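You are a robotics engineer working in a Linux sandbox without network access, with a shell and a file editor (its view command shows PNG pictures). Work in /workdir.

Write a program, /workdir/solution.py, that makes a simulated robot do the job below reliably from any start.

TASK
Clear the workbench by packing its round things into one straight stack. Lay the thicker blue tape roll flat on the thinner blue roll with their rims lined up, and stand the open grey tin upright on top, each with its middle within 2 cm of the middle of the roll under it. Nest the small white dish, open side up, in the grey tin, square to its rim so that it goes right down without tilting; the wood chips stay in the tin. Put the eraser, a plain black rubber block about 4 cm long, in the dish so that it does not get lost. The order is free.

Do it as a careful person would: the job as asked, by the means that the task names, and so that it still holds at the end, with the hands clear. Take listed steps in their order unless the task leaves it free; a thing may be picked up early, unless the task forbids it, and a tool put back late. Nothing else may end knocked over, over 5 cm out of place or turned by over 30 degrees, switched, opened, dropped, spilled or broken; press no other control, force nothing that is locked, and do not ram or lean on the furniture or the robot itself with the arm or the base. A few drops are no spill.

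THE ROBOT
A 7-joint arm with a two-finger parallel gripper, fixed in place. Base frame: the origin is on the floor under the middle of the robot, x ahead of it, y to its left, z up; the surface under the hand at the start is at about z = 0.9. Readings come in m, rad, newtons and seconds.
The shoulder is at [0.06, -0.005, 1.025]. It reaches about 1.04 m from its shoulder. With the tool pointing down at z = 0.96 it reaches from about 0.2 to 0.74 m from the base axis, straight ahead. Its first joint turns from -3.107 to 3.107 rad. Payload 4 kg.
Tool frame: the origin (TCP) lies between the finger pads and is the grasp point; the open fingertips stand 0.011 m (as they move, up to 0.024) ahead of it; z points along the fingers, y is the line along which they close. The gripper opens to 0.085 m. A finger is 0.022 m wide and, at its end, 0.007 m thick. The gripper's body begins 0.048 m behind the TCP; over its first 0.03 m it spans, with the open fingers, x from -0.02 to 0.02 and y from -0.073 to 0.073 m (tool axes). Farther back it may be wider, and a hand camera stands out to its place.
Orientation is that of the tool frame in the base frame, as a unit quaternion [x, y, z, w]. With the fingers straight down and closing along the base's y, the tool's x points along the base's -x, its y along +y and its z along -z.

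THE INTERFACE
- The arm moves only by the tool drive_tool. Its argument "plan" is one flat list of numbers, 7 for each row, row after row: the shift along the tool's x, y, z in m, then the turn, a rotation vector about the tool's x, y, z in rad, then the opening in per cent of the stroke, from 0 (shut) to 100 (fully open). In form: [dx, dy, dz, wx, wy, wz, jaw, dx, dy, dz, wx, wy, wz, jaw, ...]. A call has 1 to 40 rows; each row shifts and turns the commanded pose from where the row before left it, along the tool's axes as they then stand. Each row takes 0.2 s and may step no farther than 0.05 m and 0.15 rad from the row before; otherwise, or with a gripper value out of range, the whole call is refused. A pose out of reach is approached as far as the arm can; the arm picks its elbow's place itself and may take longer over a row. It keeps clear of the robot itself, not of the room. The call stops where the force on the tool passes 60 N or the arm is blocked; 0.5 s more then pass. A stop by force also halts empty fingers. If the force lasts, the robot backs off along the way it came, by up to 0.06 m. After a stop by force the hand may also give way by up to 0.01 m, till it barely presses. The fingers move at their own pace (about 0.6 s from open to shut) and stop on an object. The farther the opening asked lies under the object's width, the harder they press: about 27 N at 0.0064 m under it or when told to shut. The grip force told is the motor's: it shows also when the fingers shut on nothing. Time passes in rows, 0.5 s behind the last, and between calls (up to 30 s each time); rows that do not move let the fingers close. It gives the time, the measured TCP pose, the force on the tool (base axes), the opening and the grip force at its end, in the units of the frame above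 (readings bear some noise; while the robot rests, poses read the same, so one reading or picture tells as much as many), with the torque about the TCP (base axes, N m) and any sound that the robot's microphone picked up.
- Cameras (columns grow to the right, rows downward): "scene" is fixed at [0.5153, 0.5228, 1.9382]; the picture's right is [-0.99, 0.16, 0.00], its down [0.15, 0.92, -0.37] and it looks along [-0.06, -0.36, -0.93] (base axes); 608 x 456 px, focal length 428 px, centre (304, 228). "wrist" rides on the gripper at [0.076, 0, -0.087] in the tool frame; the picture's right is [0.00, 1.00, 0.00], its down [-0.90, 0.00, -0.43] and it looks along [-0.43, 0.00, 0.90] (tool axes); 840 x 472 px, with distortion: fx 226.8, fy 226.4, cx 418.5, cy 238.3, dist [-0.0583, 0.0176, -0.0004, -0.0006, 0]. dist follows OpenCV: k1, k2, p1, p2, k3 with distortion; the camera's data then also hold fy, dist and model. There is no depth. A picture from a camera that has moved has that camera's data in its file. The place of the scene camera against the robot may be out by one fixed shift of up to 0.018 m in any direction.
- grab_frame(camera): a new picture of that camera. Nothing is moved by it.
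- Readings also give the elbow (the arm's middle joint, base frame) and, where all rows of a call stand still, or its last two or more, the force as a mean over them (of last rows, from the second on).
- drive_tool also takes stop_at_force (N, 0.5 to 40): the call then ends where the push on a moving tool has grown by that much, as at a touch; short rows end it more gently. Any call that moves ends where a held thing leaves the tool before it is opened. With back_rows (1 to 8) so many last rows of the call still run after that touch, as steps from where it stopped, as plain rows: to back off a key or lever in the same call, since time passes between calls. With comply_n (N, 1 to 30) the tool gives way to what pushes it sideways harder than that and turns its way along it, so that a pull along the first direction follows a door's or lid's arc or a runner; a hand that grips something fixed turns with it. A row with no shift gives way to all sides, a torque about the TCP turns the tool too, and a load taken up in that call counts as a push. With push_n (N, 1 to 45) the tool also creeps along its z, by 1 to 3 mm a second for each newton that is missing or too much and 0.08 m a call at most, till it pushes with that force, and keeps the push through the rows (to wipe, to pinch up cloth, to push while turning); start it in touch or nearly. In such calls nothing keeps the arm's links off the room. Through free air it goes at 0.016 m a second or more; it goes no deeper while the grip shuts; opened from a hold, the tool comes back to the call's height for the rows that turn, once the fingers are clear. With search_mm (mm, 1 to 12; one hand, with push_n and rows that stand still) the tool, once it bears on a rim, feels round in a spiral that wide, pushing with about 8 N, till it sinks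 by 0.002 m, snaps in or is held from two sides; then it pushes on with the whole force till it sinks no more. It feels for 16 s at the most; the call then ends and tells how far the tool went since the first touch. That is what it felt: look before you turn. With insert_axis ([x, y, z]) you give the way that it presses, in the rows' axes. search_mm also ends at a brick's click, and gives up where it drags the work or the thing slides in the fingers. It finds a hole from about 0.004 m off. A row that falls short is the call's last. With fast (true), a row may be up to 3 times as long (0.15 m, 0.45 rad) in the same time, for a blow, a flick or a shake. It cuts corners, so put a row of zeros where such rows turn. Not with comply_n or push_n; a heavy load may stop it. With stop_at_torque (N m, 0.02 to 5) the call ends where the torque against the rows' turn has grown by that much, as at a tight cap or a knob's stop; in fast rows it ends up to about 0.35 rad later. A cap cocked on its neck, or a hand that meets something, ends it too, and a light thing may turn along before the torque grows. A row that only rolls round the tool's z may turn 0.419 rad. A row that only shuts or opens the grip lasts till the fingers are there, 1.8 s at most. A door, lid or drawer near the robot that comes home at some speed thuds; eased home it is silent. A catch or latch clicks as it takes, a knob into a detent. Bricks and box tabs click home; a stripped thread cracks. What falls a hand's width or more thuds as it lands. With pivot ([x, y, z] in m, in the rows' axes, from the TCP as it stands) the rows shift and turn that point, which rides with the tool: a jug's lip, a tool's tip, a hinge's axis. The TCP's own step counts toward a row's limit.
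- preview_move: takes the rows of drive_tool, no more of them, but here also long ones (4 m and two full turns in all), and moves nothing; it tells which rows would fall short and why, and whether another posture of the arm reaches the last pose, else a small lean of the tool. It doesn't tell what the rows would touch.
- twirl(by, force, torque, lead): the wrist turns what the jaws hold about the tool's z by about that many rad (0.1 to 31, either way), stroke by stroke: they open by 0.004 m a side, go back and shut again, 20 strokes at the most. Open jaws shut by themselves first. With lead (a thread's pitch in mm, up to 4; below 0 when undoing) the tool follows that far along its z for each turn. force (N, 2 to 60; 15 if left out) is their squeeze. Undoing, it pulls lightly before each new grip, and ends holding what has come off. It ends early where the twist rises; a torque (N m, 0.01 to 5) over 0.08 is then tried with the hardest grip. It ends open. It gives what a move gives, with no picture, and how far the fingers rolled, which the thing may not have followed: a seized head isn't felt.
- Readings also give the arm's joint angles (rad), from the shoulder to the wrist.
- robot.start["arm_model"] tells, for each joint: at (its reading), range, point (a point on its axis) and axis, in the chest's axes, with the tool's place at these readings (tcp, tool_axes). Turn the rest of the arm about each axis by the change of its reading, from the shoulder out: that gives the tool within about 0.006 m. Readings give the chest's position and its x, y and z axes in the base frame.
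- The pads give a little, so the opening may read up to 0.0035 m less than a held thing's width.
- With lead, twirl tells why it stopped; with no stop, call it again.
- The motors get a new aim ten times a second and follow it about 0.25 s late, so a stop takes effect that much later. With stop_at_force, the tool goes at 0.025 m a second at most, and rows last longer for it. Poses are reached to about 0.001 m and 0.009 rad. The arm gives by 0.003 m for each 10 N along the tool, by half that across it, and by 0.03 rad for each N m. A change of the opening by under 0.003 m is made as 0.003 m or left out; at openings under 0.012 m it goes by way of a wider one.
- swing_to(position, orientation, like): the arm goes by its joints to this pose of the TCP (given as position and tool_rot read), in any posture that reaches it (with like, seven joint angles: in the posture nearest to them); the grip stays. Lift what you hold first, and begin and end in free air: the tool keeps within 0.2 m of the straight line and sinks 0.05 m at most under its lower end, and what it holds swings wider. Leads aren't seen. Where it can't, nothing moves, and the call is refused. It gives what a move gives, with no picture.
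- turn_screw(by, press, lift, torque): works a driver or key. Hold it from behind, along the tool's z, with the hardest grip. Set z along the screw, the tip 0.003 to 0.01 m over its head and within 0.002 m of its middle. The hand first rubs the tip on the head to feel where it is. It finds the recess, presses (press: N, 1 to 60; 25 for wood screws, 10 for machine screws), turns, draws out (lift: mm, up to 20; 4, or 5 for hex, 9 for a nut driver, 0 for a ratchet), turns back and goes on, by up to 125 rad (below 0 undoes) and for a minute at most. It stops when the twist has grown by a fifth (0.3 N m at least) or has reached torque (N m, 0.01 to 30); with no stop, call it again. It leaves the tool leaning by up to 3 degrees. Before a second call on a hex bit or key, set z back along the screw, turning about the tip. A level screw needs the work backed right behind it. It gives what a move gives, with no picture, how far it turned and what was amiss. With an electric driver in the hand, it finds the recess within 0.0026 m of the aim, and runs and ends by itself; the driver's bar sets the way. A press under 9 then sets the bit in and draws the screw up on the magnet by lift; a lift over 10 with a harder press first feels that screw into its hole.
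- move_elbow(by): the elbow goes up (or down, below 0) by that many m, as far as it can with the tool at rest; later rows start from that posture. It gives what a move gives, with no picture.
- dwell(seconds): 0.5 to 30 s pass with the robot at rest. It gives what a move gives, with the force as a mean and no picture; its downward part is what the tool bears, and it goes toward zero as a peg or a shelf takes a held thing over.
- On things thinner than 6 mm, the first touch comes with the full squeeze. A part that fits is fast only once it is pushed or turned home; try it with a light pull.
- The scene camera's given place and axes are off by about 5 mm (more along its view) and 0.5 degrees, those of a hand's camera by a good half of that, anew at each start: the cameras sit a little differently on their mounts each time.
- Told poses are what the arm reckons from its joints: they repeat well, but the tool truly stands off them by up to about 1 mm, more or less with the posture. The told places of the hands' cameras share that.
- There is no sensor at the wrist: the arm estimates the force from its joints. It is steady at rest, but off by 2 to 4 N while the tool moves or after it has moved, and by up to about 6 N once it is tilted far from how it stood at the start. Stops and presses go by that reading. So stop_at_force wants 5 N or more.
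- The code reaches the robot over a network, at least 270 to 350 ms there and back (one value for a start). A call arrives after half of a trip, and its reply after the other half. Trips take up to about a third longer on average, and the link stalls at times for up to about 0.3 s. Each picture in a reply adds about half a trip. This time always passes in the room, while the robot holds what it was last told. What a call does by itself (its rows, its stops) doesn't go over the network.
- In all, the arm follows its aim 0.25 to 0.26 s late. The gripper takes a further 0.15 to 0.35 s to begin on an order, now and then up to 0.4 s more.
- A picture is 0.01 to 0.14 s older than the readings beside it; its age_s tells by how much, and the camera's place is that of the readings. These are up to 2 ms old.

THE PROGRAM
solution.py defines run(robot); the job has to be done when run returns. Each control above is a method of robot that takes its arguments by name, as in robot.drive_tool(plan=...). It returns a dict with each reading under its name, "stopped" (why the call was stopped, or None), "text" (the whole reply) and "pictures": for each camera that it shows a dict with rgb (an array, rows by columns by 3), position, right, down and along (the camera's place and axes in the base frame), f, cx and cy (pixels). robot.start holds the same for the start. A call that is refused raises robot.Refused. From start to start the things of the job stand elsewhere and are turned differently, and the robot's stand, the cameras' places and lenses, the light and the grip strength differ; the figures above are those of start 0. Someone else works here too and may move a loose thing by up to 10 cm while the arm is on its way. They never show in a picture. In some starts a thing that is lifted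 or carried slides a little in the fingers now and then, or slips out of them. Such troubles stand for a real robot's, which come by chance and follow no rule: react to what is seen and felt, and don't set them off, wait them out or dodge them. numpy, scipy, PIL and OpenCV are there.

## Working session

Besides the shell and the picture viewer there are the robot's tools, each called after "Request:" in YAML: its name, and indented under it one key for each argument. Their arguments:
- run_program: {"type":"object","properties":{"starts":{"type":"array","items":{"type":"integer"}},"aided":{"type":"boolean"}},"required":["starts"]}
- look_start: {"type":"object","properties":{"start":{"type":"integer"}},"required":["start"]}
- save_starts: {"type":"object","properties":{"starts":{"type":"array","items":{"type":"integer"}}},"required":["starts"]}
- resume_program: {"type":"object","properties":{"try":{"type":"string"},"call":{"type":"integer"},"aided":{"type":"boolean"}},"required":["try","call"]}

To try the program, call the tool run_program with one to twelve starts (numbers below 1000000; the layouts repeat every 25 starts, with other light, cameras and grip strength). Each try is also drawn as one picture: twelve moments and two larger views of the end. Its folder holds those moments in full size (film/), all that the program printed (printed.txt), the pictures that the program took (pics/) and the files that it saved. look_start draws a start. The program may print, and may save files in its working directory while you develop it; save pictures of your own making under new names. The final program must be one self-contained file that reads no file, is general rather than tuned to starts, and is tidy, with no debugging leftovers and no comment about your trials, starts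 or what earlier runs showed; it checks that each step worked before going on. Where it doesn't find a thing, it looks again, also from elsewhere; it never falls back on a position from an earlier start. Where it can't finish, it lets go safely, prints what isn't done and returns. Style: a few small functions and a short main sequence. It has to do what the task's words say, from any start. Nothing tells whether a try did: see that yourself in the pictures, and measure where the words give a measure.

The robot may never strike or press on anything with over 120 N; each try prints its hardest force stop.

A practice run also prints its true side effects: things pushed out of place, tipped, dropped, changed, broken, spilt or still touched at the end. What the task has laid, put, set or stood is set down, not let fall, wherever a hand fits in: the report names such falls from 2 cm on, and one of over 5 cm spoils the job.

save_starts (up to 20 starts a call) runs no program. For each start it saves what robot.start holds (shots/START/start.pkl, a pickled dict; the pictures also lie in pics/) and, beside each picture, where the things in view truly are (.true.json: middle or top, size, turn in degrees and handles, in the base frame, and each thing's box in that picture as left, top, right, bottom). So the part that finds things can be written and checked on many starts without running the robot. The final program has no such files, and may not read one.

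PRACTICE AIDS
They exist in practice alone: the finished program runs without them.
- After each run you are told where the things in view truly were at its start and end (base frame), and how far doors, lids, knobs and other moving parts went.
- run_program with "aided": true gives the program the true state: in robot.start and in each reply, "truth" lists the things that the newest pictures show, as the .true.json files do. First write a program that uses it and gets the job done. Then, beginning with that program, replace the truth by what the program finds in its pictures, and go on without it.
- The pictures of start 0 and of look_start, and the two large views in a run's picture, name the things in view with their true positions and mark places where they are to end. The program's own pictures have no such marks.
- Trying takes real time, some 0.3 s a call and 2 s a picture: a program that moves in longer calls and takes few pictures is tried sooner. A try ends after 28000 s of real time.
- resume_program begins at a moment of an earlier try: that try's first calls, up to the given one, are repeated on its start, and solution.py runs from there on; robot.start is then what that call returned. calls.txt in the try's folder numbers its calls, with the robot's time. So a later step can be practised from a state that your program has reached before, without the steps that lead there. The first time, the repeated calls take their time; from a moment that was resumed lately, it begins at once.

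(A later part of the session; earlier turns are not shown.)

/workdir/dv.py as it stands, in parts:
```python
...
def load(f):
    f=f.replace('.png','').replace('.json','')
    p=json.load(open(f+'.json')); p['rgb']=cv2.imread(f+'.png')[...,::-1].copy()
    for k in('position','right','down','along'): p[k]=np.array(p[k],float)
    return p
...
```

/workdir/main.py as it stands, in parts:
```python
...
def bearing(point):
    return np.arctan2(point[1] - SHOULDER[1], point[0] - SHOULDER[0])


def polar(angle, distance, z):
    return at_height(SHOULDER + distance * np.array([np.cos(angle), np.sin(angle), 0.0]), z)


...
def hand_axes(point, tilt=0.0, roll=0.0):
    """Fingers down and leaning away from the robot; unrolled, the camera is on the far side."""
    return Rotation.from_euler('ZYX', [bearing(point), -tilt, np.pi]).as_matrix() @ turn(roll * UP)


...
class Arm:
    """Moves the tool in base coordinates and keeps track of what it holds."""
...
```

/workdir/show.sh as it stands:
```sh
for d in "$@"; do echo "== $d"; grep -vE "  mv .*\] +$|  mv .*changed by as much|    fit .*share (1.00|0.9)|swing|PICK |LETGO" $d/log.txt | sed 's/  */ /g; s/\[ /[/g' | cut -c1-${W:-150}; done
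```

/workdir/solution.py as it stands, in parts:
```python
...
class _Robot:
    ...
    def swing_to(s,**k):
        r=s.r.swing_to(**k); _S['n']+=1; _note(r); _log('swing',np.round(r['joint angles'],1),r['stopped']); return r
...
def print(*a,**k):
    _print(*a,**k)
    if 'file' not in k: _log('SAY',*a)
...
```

```bash
cd /workdir && sh show.sh runs/012_* | head -150
```

```text
== runs/012_start12
 0.0 END cpu 0 thick roll [0.48, 0.441, 0.971] t0 | thin roll [0.822, 0.263, 0.912] t0 | tin [0.736, -0.029, 0.93] t0 | dish [0.704, 0.169, 0.918] t0 
== runs/012_start24
 12.2 FOUND thin roll [0.8311 0.2772 0.9236] err [0.1 4.2 -0.9] calls 3
 17.5 FOUND thick roll [0.5141 0.4076 0.9945] err [-1.9 2.6 -0.5] calls 3
 33.5 CALIB [2.6 -0.3 -1. ]
 36.9 FOUND thin roll [0.8325 0.2746 0.9243] err [1.5 1.6 -0.2] calls 2
 40.1 FOUND thick roll [0.5163 0.4059 0.9952] err [0.3 0.9 0.2] calls 2
 41.6 FOUND thick roll [0.5163 0.4062 0.9953] err [0.3 1.2 0.3] calls 2
 51.0 PICKED tool tilt 32 w 0.0164 thick roll [0.514, 0.405, 0.996] t1
 54.8 FOUND thin roll [0.8326 0.2749 0.9243] err [1.6 1.9 -0.2] calls 3
 54.8 fit thick roll moved [0.2 -0.1 -5.5] err [0.3 0.3 -2.9] share 0.68
 54.8 HELD thick roll moved [-0.4 -1.2 -1.8] err [-0.2 -0.9 0.8] share 0.72 normal [-0.07 0.05 1. ] tilt 5 true 4
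 65.1 LOOSE thick roll [0.833, 0.273, 0.949] t0
 67.7 FOUND thick roll [0.8335 0.274 0.9737] err [0.5 1. 0.7] calls 3
 72.2 fit tin moved [0.9 1.1 4.3] err [0.9 0.6 4.3] share 0.88
 72.2 FOUND tin [0.7299 -0.1341 0.96 ] err [0.9 0.9 -0. ] chips 0.24 dark 0.00 calls 3
 75.8 FOUND dish [0.5897 0.0739 0.937 ] err [0.7 0.9 0.5] chips 0.00 dark 0.00 calls 3
 82.1 FOUND eraser [0.3382 0.6285 0.924 ] err [0.2 1.5 4. ] yaw err 0.5 calls 3
 94.7 PICKED tool tilt 5 w 0.0185 eraser [0.341, 0.627, 0.938] t5
101.1 FOUND dish [0.5899 0.074 0.937 ] err [0.9 1. 0.5] chips 0.00 dark 0.00 calls 3
111.2 LOOSE eraser [0.588, 0.073, 0.91] t0
114.2 FOUND dish [0.5898 0.0742 0.937 ] err [0.8 1.2 0.5] chips 0.00 dark 0.13 calls 3
115.8 FOUND dish [0.5898 0.0741 0.937 ] err [0.8 1.1 0.5] chips 0.00 dark 0.13 calls 2
125.1 PICKED tool tilt 10 w 0.0731 dish [0.589, 0.075, 0.943] t0
128.7 fit tin moved [0.3 -0.3 2.8] err [-0.3 0.6 2.8] share 0.77
128.7 FOUND tin [0.7292 -0.1345 0.96 ] err [0.2 0.5 -0. ] chips 0.24 dark 0.00 calls 3
128.7 fit dish moved [-1. 0.1 -0.9] err [0. 0.3 0.1] share 0.74
128.7 HELD dish moved [-1.5 0.1 -2.9] err [-0.4 0.4 -1.8] share 0.93 normal [0.05 -0.01 1. ] tilt 3 true 0
137.5 MOVED dish [0.732, -0.135, 0.958] [0.73, -0.134, 0.946] tilt 3 tcp before 0.019 after 0.019
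137.5 MOVED eraser [0.73, -0.134, 0.95] [0.73, -0.134, 0.937] tilt 3 tcp before 0.027 after 0.027
139.1 LOOSE dish [0.73, -0.134, 0.946] t3
146.8 FOUND tin [0.731 -0.1342 0.96 ] err [2. 0.8 -0. ] chips 0.00 dark 0.10 calls 3
148.3 FOUND tin [0.7308 -0.134 0.96 ] err [1.8 1. -0. ] chips 0.00 dark 0.10 calls 2
158.5 PICKED tool tilt 33 w 0.0788 tin [0.729, -0.135, 0.955] t0
160.0 mv 93 [0.7305 -0.1349 1.04 ] F [-0.5, -0.4, 0.4] w 0.0661 j [-0.1 0.5 0.2 1.3 -0.2 0.7 0.1] stopped in row 4: the held thing left the tool; the 
160.0 SAY Setback: the tin slipped out of the fingers
167.2 FOUND thick roll [0.8335 0.2738 0.9744] err [0.5 0.8 1.4] calls 2
170.9 FOUND tin [0.7295 -0.1351 0.96 ] err [0.5 0.9 -0. ] chips 0.00 dark 0.12 calls 2
172.6 FOUND tin [0.7296 -0.1353 0.96 ] err [0.6 0.7 -0. ] chips 0.00 dark 0.11 calls 2
182.8 PICKED tool tilt 33 w 0.0788 tin [0.729, -0.136, 0.954] t0
185.5 mv 107 [0.7307 -0.1268 1.039 ] F [0.9, 0.4, 0.5] w 0.0661 j [-0.2 0.5 -0. 1.3 0. 0.7 -0. ] stopped in row 1: the held thing left the tool; the c
185.5 SAY Setback: the tin slipped out of the fingers
192.5 FOUND thick roll [0.8333 0.274 0.9743] err [0.3 1. 1.3] calls 2
198.3 FOUND tin [0.7244 -0.1639 0.96 ] err [0.4 0.1 -0. ] chips 0.00 dark 0.09 calls 4
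200.6 FOUND tin [0.7244 -0.1642 0.96 ] err [0.4 -0.2 -0. ] chips 0.00 dark 0.08 calls 2
211.6 PICKED tool tilt 33 w 0.0777 tin [0.724, -0.166, 0.954] t0
216.0 FOUND thick roll [0.8331 0.274 0.974 ] err [0.1 1. 1. ] calls 3
216.0 fit tin moved [-0.7 -2.8 -2.8] err [-1. -1.4 -2.9] share 0.73
216.0 HELD tin moved [-1.9 -2.5 -1. ] err [-2.2 -1. -1.1] share 0.79 normal [-0.09 0.06 0.99] tilt 6 true 4
225.6 LOOSE tin [0.833, 0.274, 1.003] t6
227.2 FOUND tin [0.833 0.2726 1.033 ] err [-0. -1.4 0. ] chips 0.00 dark 0.22 calls 2
227.2 SAY Done.
229.3 END cpu 5 thick roll [0.833, 0.273, 0.949] t0 | thin roll [0.831, 0.273, 0.912] t0 | tin [0.833, 0.274, 1.003] t6 | dish [0.832, 0.272, 1.018] t
== runs/012_start3
 11.1 FOUND thin roll [0.5837 0.1846 0.9265] err [-1.3 0.6 2. ] calls 3
 15.7 FOUND thick roll [0.4433 0.4052 0.9977] err [-1.7 0.2 2.7] calls 3
 31.7 CALIB [0.9 -2.5 1. ]
 34.6 FOUND thin roll [0.5855 0.1843 0.9243] err [0.5 0.3 -0.2] calls 2
 37.1 FOUND thick roll [0.4451 0.406 0.9958] err [0.1 1. 0.8] calls 2
 38.7 FOUND thick roll [0.4452 0.4061 0.9958] err [0.2 1.1 0.8] calls 2
 47.5 PICKED tool tilt 0 w 0.0157 thick roll [0.444, 0.406, 0.995] t0
 51.4 FOUND thin roll [0.5856 0.1846 0.9246] err [0.6 0.6 0.1] calls 3
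 51.4 fit thick roll moved [-1.1 0.2 -2.5] err [-1.8 -1. -1. ] share 0.67
 51.4 HELD thick roll moved [-1.4 0.3 -2.5] err [-2.1 -1. -1. ] share 0.72 normal [0.03 0.03 1. ] tilt 2 true 0
 61.9 LOOSE thick roll [0.587, 0.185, 0.949] t0
 64.7 FOUND thick roll [0.587 0.1854 0.9743] err [-0. 0.4 1.3] calls 3
 69.5 fit tin moved [-0.2 -1.6 2.4] err [-161.2 217.9 2.4] share 0.48
 74.6 fit tin moved [-3.2 0.3 2.7] err [-146.2 233.3 2.7] share 0.48
 79.5 fit tin moved [0.6 0.2 4.9] err [0.1 0.7 4.9] share 0.89
 79.5 FOUND tin [0.7321 -0.0313 0.96 ] err [0.1 0.7 -0. ] chips 0.26 dark 0.01 calls 13
 83.0 FOUND dish [0.4965 -0.0009 0.937 ] err [0.5 0.1 0.5] chips 0.00 dark 0.00 calls 3
 94.6 FOUND eraser [0.2672 0.6282 0.924 ] err [-0.8 1.2 4. ] yaw err 0.3 calls 7
107.2 PICKED tool tilt 0 w 0.0184 eraser [0.269, 0.629, 0.939] t0
114.4 FOUND dish [0.4964 -0.0009 0.937 ] err [0.4 0.1 0.5] chips 0.00 dark 0.00 calls 3
124.6 MOVED dish [0.496, -0.002, 0.918] [0.495, -0.002, 0.953] tilt 0 tcp before 0.011 after 0.046
124.6 MOVED eraser [0.495, -0.002, 0.91] [0.493, -0.002, 0.944] tilt 0 tcp before 0.019 after 0.054
124.6 LOOSE eraser [0.493, -0.002, 0.944] t0
126.2 MOVED dish [0.495, -0.002, 0.953] [0.495, -0.003, 1.029] tilt 0 tcp before 0.011 after 0.087
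126.2 MOVED eraser [0.493, -0.002, 0.944] [0.494, -0.003, 1.02] tilt 0 tcp before 0.020 after 0.096
127.4 MOVED dish [0.495, -0.003, 1.029] [0.446, 0.024, 0.932] tilt 54 tcp before 0.011 after 0.077
127.4 MOVED eraser [0.494, -0.003, 1.02] [0.443, 0.023, 0.925] tilt 58 tcp before 0.020 after 0.078
127.4 mv 77 [0.4186 -0.0015 1.0395] F [-0.5, 0.9, 0.1] w 0.0273 j [0.5 0.1 0.6 1.8 -0.1 1.3 0.1] [('heard', 'thud')]
127.4 MOVED dish [0.446, 0.024, 0.932] [0.427, -0.002, 0.921] tilt 4 tcp before 0.114 after 0.114
127.4 MOVED eraser [0.443, 0.023, 0.925] [0.427, -0.001, 0.912] tilt 4 tcp before 0.120 after 0.120
129.1 FOUND dish [0.4274 -0.0008 0.937 ] err [0.4 0.2 0.5] chips 0.00 dark 0.09 calls 5
130.6 FOUND dish [0.4272 -0.0007 0.937 ] err [0.2 0.3 0.5] chips 0.00 dark 0.09 calls 2
140.1 PICKED tool tilt 8 w 0.0732 dish [0.427, 0.0, 0.944] t0
143.7 FOUND tin [0.7322 -0.0313 0.96 ] err [0.2 0.7 -0. ] chips 0.26 dark 0.00 calls 3
143.7 fit dish moved [-3.7 0.1 -2.4] err [-3.4 -0.7 -2.4] share 0.72
143.7 HELD dish moved [-3. 0.1 -0.8] err [-2.6 -0.7 -0.7] share 0.73 normal [-0.04 0.02 1. ] tilt 3 true 0
152.4 MOVED dish [0.736, -0.031, 0.958] [0.731, -0.032, 0.942] tilt 3 tcp before 0.019 after 0.019
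152.4 MOVED eraser [0.735, -0.03, 0.95] [0.73, -0.03, 0.934] tilt 3 tcp before 0.027 after 0.027
154.0 LOOSE dish [0.731, -0.032, 0.942] t3
161.6 FOUND tin [0.7319 -0.0314 0.96 ] err [-0.1 -0.4 -0. ] chips 0.00 dark 0.21 calls 3
163.1 FOUND tin [0.7319 -0.0313 0.96 ] err [-0.1 -0.3 -0. ] chips 0.00 dark 0.21 calls 2
172.1 PICKED tool tilt 8 w 0.0791 tin [0.732, -0.031, 0.955] t0
176.5 FOUND thick roll [0.5871 0.1854 0.9742] err [0.1 0.4 1.2] calls 3
176.5 fit tin moved [-2.8 -0.1 -1.7] err [-2.5 -0.6 -1.8] share 0.82
176.5 HELD tin moved [-3.3 -0.3 -3.5] err [-3. -0.9 -3.5] share 0.93 normal [0.04 0.02 1. ] tilt 3 true 0
187.1 LOOSE tin [0.593, 0.188, 1.003] t0
188.5 fit tin moved [0.7 -0.3 4.3] err [-3.6 -1.3 4.3] share 0.70
188.5 FOUND tin [0.5894 0.1867 1.033 ] err [-3.6 -1.3 0. ] chips 0.00 dark 0.20 calls 2
188.5 SAY Done.
190.5 END cpu 5 thick roll [0.587, 0.185, 0.949] t0 | thin roll [0.585, 0.184, 0.912] t0 | tin [0.593, 0.188, 1.003] t0 | dish [0.593, 0.187, 1.015] t
```

```bash
cd /workdir && python3 - <<'E'
import pickle,numpy as np
for i in range(25,40):
    s=pickle.load(open(f'shots/{i}/start.pkl','rb')); j=np.round(s['joint angles'],1)
    if abs(j[2])>0.8: print(i,j)
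E
cat main.py > solution.py; cat >> solution.py <<'E'

def run(robot):
    arm=Arm(robot); b=bearing(arm.position); print(np.round(robot.start['joint angles'],1))
    for db,r,z,roll in [(0,.45,1.15,0),(0,.45,1.25,0),(0,.35,1.25,0),(0.5,.45,1.2,0),(-0.5,.45,1.2,0),(0,.55,1.15,0),(0,.3,1.1,0)]:
        p=polar(b+db,r,z)
        try:
            q=robot.swing_to(position=p.tolist(),orientation=Rotation.from_matrix(hand_axes(p,0,roll)).as_quat().tolist(),like=[bearing(p),0.3,0,1.5,0,1.3,0])
            print('ok',db,r,z,np.round(q['joint angles'],1),q['time_s']); break
        except robot.Refused as e: print('no',db,r,z,e)
E
```

```text
25 [ 2.1 -0.4  1.3  1.3  0.4  1.9  2.4]
27 [ 2.  -0.3  1.4  1.5  0.3  1.7  2.6]
35 [-2.1 -0.5 -1.3  1.5 -0.5  1.8 -2.3]
37 [ 1.9 -0.3  1.3  1.5  0.3  1.7  2.6]
```

Request:
run_program:
  starts: [12]
  aided: true

```text
start 12: the program ran to its end; ended at 8 s after 3 calls; force stops 0; side effects: none; picture: runs/013_start12/film.png
truly, at the start (base frame, m): blue masking tape roll middle [0.48, 0.441, 0.971], turned -45.0 degrees; masking tape middle [0.822, 0.263, 0.912], turned -4.0 degrees; scrap tin middle [0.736, -0.029, 0.93], turned -153.0 degrees; white oil dish middle [0.704, 0.169, 0.918], turned -84.0 degrees; black eraser middle [0.303, 0.663, 0.914], turned -39.0 degrees; fret spacing card middle [0.425, 0.281, 0.902], turned -107.0 degrees; wood chip middle [0.728, -0.013, 0.908], turned -153.0 degrees
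truly, at the end (base frame, m): blue masking tape roll middle [0.48, 0.441, 0.971], turned -45.0 degrees; masking tape middle [0.822, 0.263, 0.912], turned -4.0 degrees; scrap tin middle [0.736, -0.029, 0.93], turned -153.0 degrees; white oil dish middle [0.704, 0.169, 0.918], turned -84.0 degrees; black eraser middle [0.303, 0.663, 0.914], turned -39.0 degrees
[-2.3 -0.5 -1.2  1.4 -0.5  1.9 -2.2]
no 0 0.45 1.15 it found no way there; nothing moved
no 0 0.45 1.25 it found no way there; nothing moved
ok 0 0.35 1.25 [-0.2  0.1 -0.   1.   0.   2.   0. ] 7.9
```

```bash
cd /workdir; cat -n main.py | sed -n 1,330p
```

```text
     1	"""Stack the tape rolls and the tin, with the dish in the tin and the eraser in the dish."""
     2	from collections import namedtuple
     3	
     4	import cv2
     5	import numpy as np
     6	from scipy.ndimage import maximum_filter
     7	from scipy.optimize import least_squares
     8	from scipy.spatial.transform import Rotation
     9	
    10	UP = np.array([0.0, 0.0, 1.0])
    11	SHOULDER = np.array([0.06, -0.005, 1.025])
    12	CAMERA = np.array([0.076, 0.0, -0.087])  # the wrist camera, in tool axes
    13	HAND_LENGTH = 0.31  # wrist to TCP
    14	ARM_LENGTH = 0.715  # shoulder to wrist, with the elbow still a little bent
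    15	OPEN = 0.085
    16	TABLE = 0.9
    17	TRAVEL = TABLE + 0.14  # TCP height at which hand and load pass over the bench
    18	TOUCH = 6  # N
    19	MAX_MOVES = 9
    20	
    21	# radius: of the circle that shows best from above (on a roll, where tape meets core)
    22	# rests: heights over the table at which the thing's foot is looked for
    23	Thing = namedtuple('Thing', 'name radius height rests')
    24	THIN = Thing('thin roll', 0.0415, 0.025, (0.0,))
    25	THICK = Thing('thick roll', 0.0391, 0.048, (0.0, 0.012, 0.024, 0.036, 0.048, 0.06))
    26	TIN = Thing('tin', 0.039, 0.06, (0.0, THIN.height + THICK.height))
    27	DISH = Thing('dish', 0.0371, 0.037, (0.0,))
    28	ERASER = Thing('eraser', None, 0.012, (0.0, 0.012))
    29	ERASER_FACE = 0.038, 0.019
    30	ROLLS = THIN, THICK
    31	
    32	# approach, width, release: openings before, during and after the hold
    33	# aside, depth: where the pads meet the thing, from the middle of its top
    34	# bite: how far the fingertips reach past that point
    35	# sink: how far the foot goes below the top of what receives it
    36	Grip = namedtuple('Grip', 'approach width release aside depth bite sink')
    37	GRIPS = {
    38	    THICK: Grip(0.045, 0.015, 0.04, 0.0435, 0.009, 0.009, 0.0),
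    39	    TIN: Grip(OPEN, 0.079, OPEN, 0.0, 0.012, 0.013, 0.0),
    40	    DISH: Grip(OPEN, 0.073, OPEN, 0.0, 0.001, 0.014, 0.022),
    41	    ERASER: Grip(0.034, 0.019, 0.027, 0.0, 0.006, 0.004, 0.031),
    42	}
    43	
    44	Sighting = namedtuple('Sighting', 'top yaw view')
    45	Load = namedtuple('Load', 'thing width foot origin')  # foot: in tool axes; origin: the pose of the grip
    46	
    47	
    48	class Setback(Exception):
    49	    """A step went wrong; the bench has to be looked at anew."""
    50	
    51	
    52	# ---------------------------------------------------------------- geometry
    53	
    54	def apart(a, b):
    55	    return np.hypot(*(a - b)[:2])
    56	
    57	
    58	def at_height(point, z):
    59	    return np.array([point[0], point[1], z])
    60	
    61	
    62	def bearing(point):
    63	    return np.arctan2(point[1] - SHOULDER[1], point[0] - SHOULDER[0])
    64	
    65	
    66	def polar(angle, distance, z):
    67	    return at_height(SHOULDER + distance * np.array([np.cos(angle), np.sin(angle), 0.0]), z)
    68	
    69	
    70	def turn(rotation_vector):
    71	    return Rotation.from_rotvec(rotation_vector).as_matrix()
    72	
    73	
    74	def turn_between(first, second):
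    75	    """The rotation vector, in the first axes, that leads to the second."""
    76	    return Rotation.from_matrix(first.T @ second).as_rotvec()
    77	
    78	
    79	def hand_axes(point, tilt=0.0, roll=0.0):
    80	    """Fingers down and leaning away from the robot; unrolled, the camera is on the far side."""
    81	    return Rotation.from_euler('ZYX', [bearing(point), -tilt, np.pi]).as_matrix() @ turn(roll * UP)
    82	
    83	
    84	def reachable(position, axes):
    85	    return np.linalg.norm(position - HAND_LENGTH * axes[:, 2] - SHOULDER) < ARM_LENGTH
    86	
    87	
    88	def least_tilt(works, start=0.0):
    89	    for tilt in np.arange(start, 1.1, 0.02):
    90	        if works(tilt):
    91	            return tilt
    92	    raise Setback('out of reach')
    93	
    94	
    95	def fingertip(opening):
    96	    """How far the fingertips stand ahead of the TCP."""
    97	    return np.sqrt(0.0571 ** 2 - (opening / 2 - 0.0055) ** 2) - 0.0325
    98	
    99	
   100	# ---------------------------------------------------------------- pictures
   101	
   102	class View:
   103	    """A picture together with the camera that took it."""
   104	
   105	    def __init__(self, picture, shift):
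   106	        self.picture = picture
   107	        self.rgb = cv2.GaussianBlur(np.asarray(picture['rgb'], np.float32), (0, 0), 0.6)
   108	        self.axes = np.array([picture[key] for key in ('right', 'down', 'along')]).T
   109	        self.eye = np.array(picture['position']) + self.axes @ shift
   110	        self.white = np.percentile(self.rgb, 90)
   111	
   112	    def colours(self, grid):
   113	        """The colours at a grid of points in the base frame; NaN outside the picture."""
   114	        pic, rays = self.picture, (grid - self.eye) @ self.axes
   115	        x, y = np.moveaxis(rays[..., :2] / np.maximum(rays[..., 2:], 0.01), -1, 0)
   116	        k1, k2, p1, p2 = pic.get('dist', [0] * 4)[:4]
   117	        rr = x * x + y * y
   118	        gain = 1 + k1 * rr + k2 * rr * rr
   119	        u = (x * gain + 2 * p1 * x * y + p2 * (rr + 2 * x * x)) * pic['f'] + pic['cx']
   120	        v = (y * gain + 2 * p2 * x * y + p1 * (rr + 2 * y * y)) * pic.get('fy', pic['f']) + pic['cy']
   121	        return cv2.remap(self.rgb, u.astype(np.float32), v.astype(np.float32), cv2.INTER_LINEAR,
   122	                         borderValue=(np.nan,) * 3)
   123	
   124	    def onto_plane(self, points, origin, normal=UP):
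   125	        """Slide points along their lines of sight into a plane."""
   126	        rays = points - self.eye
   127	        return self.eye + rays * ((origin - self.eye) @ normal / (rays @ normal))[..., None]
   128	
   129	
   130	class Plan:
   131	    """A square of a level plane as a view shows it. Offsets within it are complex numbers."""
   132	
   133	    def __init__(self, view, centre, half, cell):
   134	        ticks = np.arange(-half, half + cell / 2, cell)
   135	        x, y = np.meshgrid(ticks, ticks)
   136	        self.cell, self.offsets = cell, x + 1j * y
   137	        self.grid = centre + np.dstack([x, y, 0 * x])
   138	        rgb = view.colours(self.grid)
   139	        self.light = np.nan_to_num(rgb.mean(2) / view.white)
   140	        self.blue = np.nan_to_num((rgb[..., 2] - rgb[..., 0]) / (rgb[..., 2] + rgb[..., 0] + 20))
   141	        dy, dx = np.gradient(cv2.GaussianBlur(np.log(rgb + 15), (0, 0), 0.7), axis=(0, 1))
   142	        slope = np.nan_to_num(dx + 1j * dy)
   143	        slope = 3 * slope - 2 * slope.mean(2, keepdims=True)  # hue counts more than shade
   144	        self.edges = (slope ** 2).sum(2) / ((abs(slope) ** 2).sum(2) + 0.0012)
   145	
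   146	    def mean(self, image, offsets, weights=1):
   147	        """For each cell, the mean of an image at these offsets from it."""
   148	        rows, cols = np.round(np.array([offsets.imag, offsets.real]) / self.cell).astype(int)
   149	        size, pad = len(image), abs(np.r_[rows, cols]).max()
   150	        image = np.pad(image, pad)
   151	        terms = np.broadcast(rows + pad, cols + pad, np.complex64(weights))
   152	        return sum(w * image[r:r + size, c:c + size] for r, c, w in terms).real / len(offsets)
   153	
   154	    def outline(self, offsets, normals):
   155	        """For each cell, how well edges follow this closed outline round it (1 at best)."""
   156	        sides = [self.mean(self.edges, o, n.conj() ** 2)
   157	                 for o, n in zip(np.split(offsets, 4), np.split(normals, 4))]
   158	        return (np.mean(sides, 0) + np.min(sides, 0)) / 2
   159	
   160	
   161	def ring(count=48):
   162	    return np.exp(2j * np.pi * (np.arange(count) + 0.5) / count)
   163	
   164	
   165	def round_score(plan, thing):
   166	    """A circle of the thing's size, with blue round it if and only if it is a roll."""
   167	    core, inner, fringe, outer = (plan.mean(plan.blue, size * thing.radius * ring(16))
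   168	                                  for size in (0.45, 0.82, 1.17, 1.5))
   169	    if thing in ROLLS:
   170	        coloured = fringe - inner > 0.2
   171	    else:
   172	        coloured = np.max([inner, fringe, outer], 0) - core < 0.27
   173	    return plan.outline(thing.radius * ring(), ring()) * coloured
   174	
   175	
   176	def eraser_score(plan, yaw):
   177	    """A dark rectangle of the eraser's size on the bench, which is lighter than the floor."""
   178	    normals = np.repeat([1, 1j, -1, -1j], 8)
   179	    square = normals * (1 + 1j * np.tile(np.linspace(-0.8, 0.8, 8), 4))
   180	    spin = np.exp(1j * yaw)
   181	    offsets = (square.real * ERASER_FACE[0] + 1j * square.imag * ERASER_FACE[1]) / 2 * spin
   182	    dark = plan.mean(plan.light > 0.42, 0.7 * offsets[::2]) < 0.1
   183	    on_bench = np.minimum(plan.mean(np.minimum(plan.light, 0.5), 0.06 * ring(12)) / 0.4, 1)
   184	    return plan.outline(offsets, normals * spin) * dark * on_bench ** 2
   185	
   186	
   187	def spots(view, thing, centre, half, cell, least):
   188	    """The places in a view that look like the thing's top, best first."""
   189	    found = []
   190	    for rest in thing.rests:
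   191	        plan = Plan(view, at_height(centre, TABLE + rest + thing.height), half, cell)
   192	        if thing is ERASER:
   193	            score = np.max([eraser_score(plan, yaw) for yaw in np.radians(range(0, 180, 10))], 0)
   194	        else:
   195	            score = round_score(plan, thing)
   196	        peaks = (score == maximum_filter(score, int(0.03 / cell))) & (score > least)
   197	        found += zip(score[peaks], plan.grid[peaks])
   198	    best = []
   199	    for _, spot in sorted(found, key=lambda item: -item[0]):
   200	        if 0.25 < apart(spot, SHOULDER) < 0.95 and all(apart(spot, other) > 0.04 for other in best):
   201	            best.append(spot)
   202	    return best
   203	
   204	
   205	def edge_points(view, thing, top, normal, reach):
   206	    """The strongest edge on each spoke of the thing's circle, within reach of it."""
   207	    spokes = np.c_[ring(120).real, ring(120).imag, np.zeros(120)] @ levelling(normal)
   208	    grid = top + (thing.radius + np.arange(-reach, reach, 0.0002))[:, None] * spokes[:, None]
   209	    slope = np.nan_to_num(np.gradient(view.colours(grid), axis=1))
   210	    if thing in ROLLS:
   211	        strength = slope[..., 2] - slope[..., 0]
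   212	    else:
   213	        strength = np.linalg.norm(3 * slope - 2 * slope.mean(2, keepdims=True), axis=2)
   214	    best = strength.argmax(1)
   215	    clear = (best > 0) & (best < grid.shape[1] - 1) & (strength.max(1) > 0.4)
   216	    return grid[np.arange(len(grid)), best][clear]
   217	
   218	
   219	def levelling(normal):
   220	    """The turn that brings a normal upright."""
   221	    return turn(np.cross(normal, UP) / np.sinc(np.arccos(min(normal[2], 1.0)) / np.pi))
   222	
   223	
   224	def fit_rim(view, thing, top, normal=UP, may_tilt=False):
   225	    """Fit the thing's circle to a view: its middle, its normal and the share of it that fits."""
   226	    def pose(x):
   227	        return top + x[:3], turn(np.r_[x[3:], 0] * may_tilt / thing.radius) @ normal
   228	
   229	    def misfit(x):
   230	        middle, facing = pose(x)
   231	        return np.linalg.norm(view.onto_plane(points, middle, facing) - middle, axis=1) - thing.radius
   232	
   233	    x = np.zeros(5)
   234	    for reach in (0.012 if thing in ROLLS else 0.005, 0.004, 0.002, 0.0012):
   235	        points = edge_points(view, thing, *pose(x), reach)
   236	        x = least_squares(lambda x: np.r_[misfit(x), 0.05 * x], x, loss='cauchy', f_scale=0.0005,
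   237	                          x_scale=0.001).x
   238	    return *pose(x), np.sum(abs(misfit(x)) < 0.0007) / 120
   239	
   240	
   241	def measure(view, thing, spot):
   242	    """Confirm a spot in a close view and place it exactly; None if it is something else."""
   243	    if thing is ERASER:
   244	        plan, yaws = Plan(view, spot, 0.07, 0.001), np.radians(range(0, 180, 3))
   245	        scores = np.array([eraser_score(plan, yaw) * (abs(plan.offsets) < 0.005) for yaw in yaws])
   246	        k, row, col = np.nonzero(scores >= 0.9 * scores.max())
   247	        yaw = np.angle(np.exp(2j * yaws[k]).sum()) / 2
   248	        return Sighting(plan.grid[row, col].mean(0), yaw, view) if scores.max() > 0.55 else None
   249	    top, _, share = fit_rim(view, thing, spot)
   250	    if share < 0.6 or abs(top[2] - spot[2]) > 0.012:
   251	        return None
   252	    if thing is THICK and top[2] < TABLE + THICK.height - 0.005:  # the thin roll, taken for a smaller one
   253	        return None
   254	    sighting = Sighting(top if thing in ROLLS else view.onto_plane(top, spot), 0.0, view)
   255	    return None if thing is DISH and shows_chips(sighting) else sighting
   256	
   257	
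   258	def inside(sighting):
   259	    """Lightness and blueness of what lies within the rim of the dish or the tin."""
   260	    plan = Plan(sighting.view, sighting.top, 0.03, 0.001)
   261	    disc = abs(plan.offsets) < 0.03
   262	    return plan.light[disc], plan.blue[disc]
   263	
   264	
   265	def shows_chips(sighting):
   266	    light, blue = inside(sighting)
   267	    return np.mean((blue < np.median(blue) - 0.1) & (light > 0.45 * np.median(light))) > 0.06
   268	
   269	
   270	def shows_eraser(sighting):
   271	    light, _ = inside(sighting)
   272	    return np.mean(light < 0.45 * np.median(light)) > 0.04
   273	
   274	
   275	# ---------------------------------------------------------------- the arm
   276	
   277	class Arm:
   278	    """Moves the tool in base coordinates and keeps track of what it holds."""
   279	
   280	    def __init__(self, robot):
   281	        self.robot, self.opening, self.load = robot, OPEN, None
   282	        self.camera_shift = np.zeros(3)
   283	        self.take_pose(robot.start)
   284	
   285	    def take_pose(self, reply):
   286	        self.position = np.array(reply['position'])
   287	        self.axes = Rotation.from_quat(reply['tool_rot']).as_matrix()
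   288	        self.width = reply['gripper_width']
   289	
   290	    def keeps_level(self):
   291	        return self.load is not None and self.load.thing is not ERASER
   292	
   293	    def unfold(self):
   294	        """Swing into the plain elbow-up posture, in which no joint is near its end."""
   295	        position = polar(bearing(self.position), 0.45, TABLE + 0.25)
   296	        self.take_pose(self.robot.swing_to(
   297	            position=position.tolist(),
   298	            orientation=Rotation.from_matrix(hand_axes(position)).as_quat().tolist(),
   299	            like=[bearing(position), 0.3, 0.0, 1.5, 0.0, 1.3, 0.0]))
   300	
   301	    def rows(self, position, axes, step):
   302	        """A plan that goes round the robot's axis, so it neither cuts in nor winds the wrist."""
   303	        ends = np.array([[bearing(p), apart(p, SHOULDER), p[2]] for p in (self.position, position)])
   304	        swing, outward, rise = ends[1] - ends[0]
   305	        twist = turn_between(turn(swing * UP) @ self.axes, axes)
   306	        length = np.linalg.norm([swing * ends[:, 1].max(), outward, rise])
   307	        count = int(min(40, 1 + max(length / step, (abs(swing) + np.linalg.norm(twist)) / 0.14)))
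   308	        plan, here, facing = [], self.position, self.axes
   309	        for part in np.arange(1, count + 1) / count:
   310	            there = polar(*(ends[0] + part * (ends[1] - ends[0])))
   311	            turned = turn(part * swing * UP) @ self.axes @ turn(part * twist)
   312	            plan += [*facing.T @ (there - here), *turn_between(facing, turned), 100 * (self.opening / OPEN)]
   313	            here, facing = there, turned
   314	        return [float(value) for value in plan]
   315	
   316	    def move(self, position, axes=None, step=0.04, **guard):
   317	        """Go to a pose; with a guard, tell whether a touch ended the move."""
   318	        axes = self.axes if axes is None else axes
   319	        reply = self.robot.drive_tool(plan=self.rows(position, axes, step), **guard)
   320	        self.take_pose(reply)
   321	        if self.load and abs(self.width - self.load.width) > 0.005:
   322	            name, self.load = self.load.thing.name, None
   323	            raise Setback(f'the {name} slipped out of the fingers')
   324	        if guard and reply['stopped']:
   325	            return True
   326	        miss = np.linalg.norm(self.position - position)
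   327	        if reply['stopped'] or miss > 0.006:
   328	            raise Setback(reply['stopped'] or 'the arm fell short')
   329	        if miss < 0.003:  # the next rows start from the commanded pose, not the measured one
   330	            self.position, self.axes = position, axes
```

```bash
cd /workdir; cat -n main.py | sed -n 330,700p; echo ------; cat debug.py; echo -----; cat show.sh
```

```text
   330	            self.position, self.axes = position, axes
   331	        return False
   332	
   333	    def feel_down(self, z):
   334	        return self.move(at_height(self.position, z), step=0.003, stop_at_force=TOUCH)
   335	
   336	    def set_fingers(self, opening):
   337	        self.opening = opening
   338	        self.move(self.position)
   339	
   340	    def within_reach(self, position, axes):
   341	        """This pose, leaned as far as the reach demands and the load allows."""
   342	        sideways = hand_axes(position)[:, 1]
   343	        tilt = least_tilt(lambda t: reachable(position, turn(t * sideways) @ axes))
   344	        if self.keeps_level() and tilt > 0.05:
   345	            raise Setback(f'cannot carry the {self.load.thing.name} that far')
   346	        return position, turn(tilt * sideways) @ axes
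   347	
   348	    def rise(self, z=TRAVEL):
   349	        if self.position[2] < z - 0.003:
   350	            self.move(*self.within_reach(at_height(self.position, z), self.axes), step=0.02)
   351	
   352	    def travel(self, position, axes):
   353	        """Go to a pose over the top of everything on the bench."""
   354	        self.rise()
   355	        if position[2] < TRAVEL:
   356	            self.move(*self.within_reach(at_height(position, TRAVEL), axes))
   357	        self.move(*self.within_reach(position, axes))
   358	
   359	    def facing(self, point):
   360	        """The present axes, swung round the robot towards a point."""
   361	        return turn((bearing(point) - bearing(self.position)) * UP) @ self.axes
   362	
   363	    def picture(self, camera='wrist'):
   364	        shift = self.camera_shift if camera == 'wrist' else np.zeros(3)
   365	        return View(self.robot.grab_frame(camera=camera)['pictures'][camera], shift)
   366	
   367	    def look_at(self, point, height=0.08, tilt=0.0, roll=0.0):
   368	        """Picture a point from above, along the fingers, so that they hide none of it."""
   369	        def pose(axes):
   370	            beside = point - axes @ CAMERA
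   371	            z = max(TRAVEL, point[2] + height)
   372	            return beside + axes[:, 2] * (z - beside[2]) / axes[2, 2], axes
   373	
   374	        if self.keeps_level():
   375	            axes = self.facing(point)
   376	        else:
   377	            tilt = least_tilt(lambda t: reachable(*pose(hand_axes(point, t, roll))), tilt)
   378	            axes = hand_axes(point, tilt, roll)
   379	        self.travel(*pose(axes))
   380	        return self.picture()
   381	
   382	
   383	# ---------------------------------------------------------------- finding things
   384	
   385	class Bench:
   386	    """What has been seen where."""
   387	
   388	    def __init__(self, arm):
   389	        self.arm, self.seen, self.doubted = arm, {}, set()
   390	
   391	    def likely(self, view, thing, centre, half):
   392	        """The best few spots in a wide view; those where something else stands come last."""
   393	        others = [sighting.top for other, sighting in self.seen.items() if other is not thing]
   394	        found = spots(view, thing, centre, half, 0.0025, 0.35)[:3]
   395	        return sorted(found, key=lambda spot: any(apart(spot, top) < 0.05 for top in others))
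   396	
   397	    def guesses(self, thing):
   398	        """Where the thing was, then what a higher look, the scene camera and a sweep suggest."""
   399	        if thing in self.seen:
   400	            last = self.seen[thing].top
   401	            yield last
   402	            yield from self.likely(self.arm.look_at(last, 0.2), thing, last, 0.25)
   403	        yield from self.likely(self.arm.picture('scene'), thing, SHOULDER + [0.4, 0, 0], 0.9)
   404	        for angle in (0.0, 0.7, 1.4, -0.7, -1.4):
   405	            middle = polar(angle, 0.65, TABLE)
   406	            yield from self.likely(self.arm.look_at(middle, 0.27, 0.3), thing, middle, 0.4)
   407	
   408	    def inspect(self, thing, guess):
   409	        for _ in range(3):
   410	            view = self.arm.look_at(guess)
   411	            found = spots(view, thing, guess, 0.15, 0.0015, 0.5)
   412	            if not found:
   413	                return None
   414	            if np.linalg.norm(found[0] - guess) < 0.02:
   415	                return measure(view, thing, found[0])
   416	            guess = found[0]
   417	        return None
   418	
   419	    def find(self, thing):
   420	        """Look for a thing now; the hand ends above it."""
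   421	        for guess in self.guesses(thing):
   422	            sighting = self.inspect(thing, guess)
   423	            if sighting:
   424	                self.seen[thing] = sighting
   425	                self.doubted.discard(thing)
   426	                return sighting
   427	        raise Setback(f'cannot find the {thing.name}')
   428	
   429	    def recall(self, thing):
   430	        return self.seen[thing] if thing in self.seen and thing not in self.doubted else self.find(thing)
   431	
   432	
   433	def calibrate(arm, bench):
   434	    """Shift the wrist camera so that views of one roll from all sides agree."""
   435	    for _ in range(3):
   436	        guess = bench.find(THICK).top
   437	        views = [arm.look_at(guess, tilt=tilt, roll=roll)
   438	                 for tilt, roll in ((0, -1.4), (0, 0), (0, 1.4), (0.6, 0))]
   439	        tops = np.concatenate([fit_rim(view, THICK, guess)[0] for view in views])
   440	        system = np.vstack([np.c_[np.eye(3), -view.axes] for view in views])
   441	        solution = np.linalg.lstsq(system, tops, rcond=None)[0]
   442	        if abs(system @ solution - tops).max() < 0.002:
   443	            arm.camera_shift = arm.camera_shift + solution[3:]
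   444	            return
   445	    raise Setback('the views of the wrist camera do not agree')
   446	
   447	
   448	# ---------------------------------------------------------------- handling things
   449	
   450	def grip_pose(thing, sighting, tilt):
   451	    grip, roll = GRIPS[thing], 0.0
   452	    if thing is ERASER:
   453	        roll = (bearing(sighting.top) - sighting.yaw + np.pi / 2) % np.pi - np.pi / 2
   454	    axes = hand_axes(sighting.top, tilt, roll)
   455	    offset = [0.0, grip.aside, grip.bite - fingertip(grip.width)]
   456	    return sighting.top - grip.depth * UP + axes @ offset, axes
   457	
   458	
   459	def pick(arm, thing, sighting, destination):
   460	    """Take a thing, with the hand leaning just enough to bring it level to its destination."""
   461	    def works(tilt):
   462	        if thing is ERASER:  # it need not stay level
   463	            position, axes = grip_pose(thing, sighting, tilt)
   464	            return reachable(position + 0.03 * UP, axes)
   465	        poses = [grip_pose(thing, end, tilt) for end in (sighting, destination)]
   466	        return all(reachable(at_height(position, TRAVEL + 0.015), axes) for position, axes in poses)
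   467	
   468	    grip = GRIPS[thing]
   469	    position, axes = grip_pose(thing, sighting, least_tilt(works))
   470	    arm.opening = grip.approach
   471	    arm.travel(position + 0.03 * UP, axes)
   472	    arm.feel_down(position[2] - (0.012 if thing is ERASER else 0.0))
   473	    if arm.position[2] > position[2] + (0.012 if thing is ERASER else 0.004):
   474	        raise Setback(f'a finger came down on the {thing.name}')
   475	    if thing is ERASER:  # its height is felt: the fingertips stand on what it lies on
   476	        position = arm.position + 0.002 * UP
   477	        arm.move(position)
   478	    arm.set_fingers(max(grip.width - 0.013, 0.0))
   479	    if abs(arm.width - grip.width) > 0.005:
   480	        raise Setback(f'the fingers missed the {thing.name}')
   481	    foot = axes.T @ (sighting.top - thing.height * UP - position)
   482	    if thing is ERASER:
   483	        foot = (fingertip(grip.width) + 0.001) * UP
   484	    arm.load = Load(thing, arm.width, foot, (position, axes))
   485	    arm.move(position + 0.025 * UP, step=0.01)
   486	
   487	
   488	def check_load(arm, view):
   489	    """See how a round load really sits in the fingers."""
   490	    thing = arm.load.thing
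   491	    expected = arm.position + arm.axes @ arm.load.foot + thing.height * UP
   492	    top, normal, share = fit_rim(view, thing, expected)
   493	    tilted = fit_rim(view, thing, expected, may_tilt=True)
   494	    if tilted[2] > share + 0.1:
   495	        top, normal, share = tilted
   496	    if share > 0.5:
   497	        arm.load = arm.load._replace(foot=arm.axes.T @ (top - thing.height * normal - arm.position))
   498	
   499	
   500	def let_go(arm):
   501	    release, arm.load = GRIPS[arm.load.thing].release, None
   502	    arm.set_fingers(release)
   503	    arm.move(*arm.within_reach(arm.position + 0.035 * UP, arm.axes), step=0.01)
   504	
   505	
   506	def put_back(arm):
   507	    position, axes = arm.load.origin
   508	    arm.travel(position + 0.02 * UP, axes)
   509	    arm.feel_down(position[2] - 0.01)
   510	    let_go(arm)
   511	
   512	
   513	def lower_onto(arm, point, sink):
   514	    """Lower the load's foot onto a point, and tell whether it came to bear where it should."""
   515	    axes = arm.facing(point)
   516	    if arm.keeps_level():
   517	        check_load(arm, arm.picture())
   518	    else:
   519	        axes = arm.within_reach(point + 0.04 * UP, hand_axes(point))[1]
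   520	    position = point - axes @ arm.load.foot
   521	    arm.travel(position + 0.012 * UP, axes)
   522	    touched = arm.feel_down(position[2] - sink - 0.012)
   523	    return touched and arm.position[2] < position[2] - sink + 0.009
   524	
   525	
   526	def seat_dish(arm, tin):
   527	    """Press the dish's rim down flush with the tin's, with one fingertip on either side."""
   528	    opening, axes = 0.066, arm.facing(tin.top)
   529	    position = tin.top - fingertip(opening) * axes[:, 2]
   530	    arm.opening = opening
   531	    arm.move(position + 0.02 * UP, axes, step=0.005)
   532	    arm.feel_down(position[2] - 0.004)
   533	
   534	
   535	def transfer(arm, bench, thing, onto):
   536	    destination = bench.recall(onto)
   537	    source = bench.find(thing)
   538	    bench.doubted |= {thing, onto} - {THIN}
   539	    pick(arm, thing, source, destination)
   540	    try:
   541	        destination = bench.find(onto)
   542	        if not lower_onto(arm, destination.top, GRIPS[thing].sink):
   543	            raise Setback(f'the {thing.name} did not come to rest on the {onto.name}')
   544	    except Setback:
   545	        if arm.load:
   546	            put_back(arm)
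   547	        raise
   548	    let_go(arm)
   549	    if thing is DISH:
   550	        seat_dish(arm, destination)
   551	    bench.seen[thing] = source._replace(top=destination.top + (thing.height - GRIPS[thing].sink) * UP)
   552	    bench.doubted |= {onto} - set(ROLLS)
   553	
   554	
   555	def next_move(bench):
   556	    """The first thing that is not yet in its place, and that place; None when all are."""
   557	    thin, thick = bench.recall(THIN).top, bench.recall(THICK).top
   558	    if apart(thick, thin) > 0.004 or abs(thick[2] - thin[2] - THICK.height) > 0.007:
   559	        return THICK, THIN
   560	    tin = bench.recall(TIN)
   561	    if shows_chips(tin):
   562	        return (DISH, TIN) if shows_eraser(bench.recall(DISH)) else (ERASER, DISH)
   563	    if not shows_eraser(tin):
   564	        return ERASER, TIN
   565	    if apart(tin.top, thick) > 0.008:
   566	        return TIN, THICK
   567	    return None
   568	
   569	
   570	def run(robot):
   571	    arm = Arm(robot)
   572	    bench = Bench(arm)
   573	    arm.unfold()
   574	    bench.find(THIN)
   575	    calibrate(arm, bench)
   576	    bench.doubted = {THIN, THICK}
   577	    for _ in range(MAX_MOVES):
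   578	        try:
   579	            move = next_move(bench)
   580	            if move is None:
   581	                print('Done.')
   582	                break
   583	            transfer(arm, bench, *move)
   584	        except Setback as trouble:
   585	            print('Setback:', trouble)
   586	            if 'cannot find' in str(trouble) or arm.load:
   587	                break
   588	            arm.rise()
   589	            arm.unfold()
   590	    arm.rise(arm.position[2] + 0.05)
------


# ======================= practice logging only =======================
import json as _json, time as _time
np.set_printoptions(precision=4,suppress=True,linewidth=200)
_N={'thick roll':'blue masking tape roll','thin roll':'masking tape','tin':'scrap tin','dish':'white oil dish','eraser':'black eraser'}
_T={}; _S={'arm':None,'n':0,'t':0}
def _log(*a):
    with open('log.txt','a') as f: print('%5.1f'%_S['t'],*a,file=f)
def _mm(v): return (np.asarray(v)*1000).round(1)
def _top(th): return np.array(_T[th.name]['centre'])+UP*th.height/2 if th.name in _T else np.zeros(3)
def _note(r):
    a=_S['arm']; _S['t']=r.get('time_s',_S['t'])
    for t in r.get('truth',[]):
        for k,n in _N.items():
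            if t['name']==n:
                held=a.load.thing.name if a and a.load else None
                if k in _T and k!=held and (held,k) not in (('dish','eraser'),('tin','eraser'),('tin','dish')) and np.linalg.norm(np.subtract(t['centre'],_T[k]['centre']))>0.006:
                    _log('MOVED',k,_T[k]['centre'],t['centre'],'tilt',t['tilt'],'tcp before %.3f after %.3f'%(np.linalg.norm(_T[k]['centre']-a.position),np.linalg.norm(np.subtract(_T[k]['centre'],r.get('position',a.position)))))
                _T[k]=t
class _Robot:
    def __init__(s,r): s.r=r; s.start=r.start; s.Refused=r.Refused; _note(r.start)
    def drive_tool(s,**k):
        r=s.r.drive_tool(**k); _S['n']+=1; _note(r)
        _log('  mv',_S['n'],'G' if 'stop_at_force' in k else ' ',np.array(r['position']),'F',r['contact_force'],'w',r['gripper_width'],'j',np.round(r['joint angles'],1),(r['stopped'] or '')[:90],[(q,r[q]) for q in r if q not in s.start and q[:6] not in('joints','mean f','stoppe')] or '')
        return r
    def swing_to(s,**k):
        r=s.r.swing_to(**k); _S['n']+=1; _note(r); _log('swing',np.round(r['joint angles'],1),r['stopped']); return r
    def grab_frame(s,**k):
        r=s.r.grab_frame(**k); _S['n']+=1; _note(r); a=_S['arm']
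        with open('pics.jsonl','a') as f: f.write(_json.dumps(dict(n=_S['n'],cam=k['camera'],p=a.position.tolist(),R=a.axes.tolist(),w=a.width,shift=a.camera_shift.tolist(),want=_S.get('want'),held=a.load and a.load.thing.name,truth=_T))+'\n')
        return r
def _state(*names):
    return ' | '.join('%s %s t%s'%(k,_T[k]['centre'],_T[k]['tilt']) for k in names if k in _T)
_init=Arm.__init__
def _i(s,r): _init(s,r); _S['arm']=s
Arm.__init__=_i
_find=Bench.find
def _f(s,th):
    _S['want']=th.name; n=_S['n']; r=_find(s,th)
    ex=''
    if th is ERASER and 'eraser' in _T: ex='yaw err %.1f'%((np.degrees(r.yaw)-_T['eraser']['yaw']+90)%180-90)
    if th in(TIN,DISH):
        l,b=inside(r); ex='chips %.2f dark %.2f'%(np.mean((b<np.median(b)-0.1)&(l>0.45*np.median(l))),np.mean(l<0.45*np.median(l)))
    _log('FOUND',th.name,r.top,'err',_mm(r.top-_top(th)),ex,'calls',_S['n']-n); return r
Bench.find=_f
_fit=fit_rim
def fit_rim(view,th,top,normal=UP,may_tilt=False):
    r=_fit(view,th,top,normal,may_tilt)
    _log('   HELD' if may_tilt else '   fit',th.name,'moved',_mm(r[0]-top),'err',_mm(r[0]-_top(th)),'share %.2f'%r[2],*(['normal',r[1].round(2),'tilt %.0f'%np.degrees(np.arccos(r[1][2])),'true',_T.get(th.name,{}).get('tilt')] if may_tilt else []))
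    return r
_cal=calibrate
def calibrate(a,b): _cal(a,b); _log('CALIB',_mm(a.camera_shift))
_pick=pick
def pick(a,th,s,d):
    _log('PICK',th.name); _pick(a,th,s,d); _log('PICKED tool tilt %.0f'%np.degrees(np.arccos(-a.axes[2,2])),'w',a.width,_state(th.name))
_lg=let_go
def let_go(a):
    k=a.load.thing.name; _log('LETGO',_state(k)); _lg(a); _log('LOOSE',_state(k))
_print=print
def print(*a,**k):
    _print(*a,**k)
    if 'file' not in k: _log('SAY',*a)
_run=run
def run(robot):
    t=_time.process_time()
    try: _run(_Robot(robot))
    finally: _log('END cpu %.0f'%(_time.process_time()-t),_state(*_N))
-----
for d in "$@"; do echo "== $d"; grep -vE "  mv .*\] +$|  mv .*changed by as much|    fit .*share (1.00|0.9)|swing|PICK |LETGO" $d/log.txt | sed 's/  */ /g; s/\[ /[/g' | cut -c1-${W:-150}; done
```

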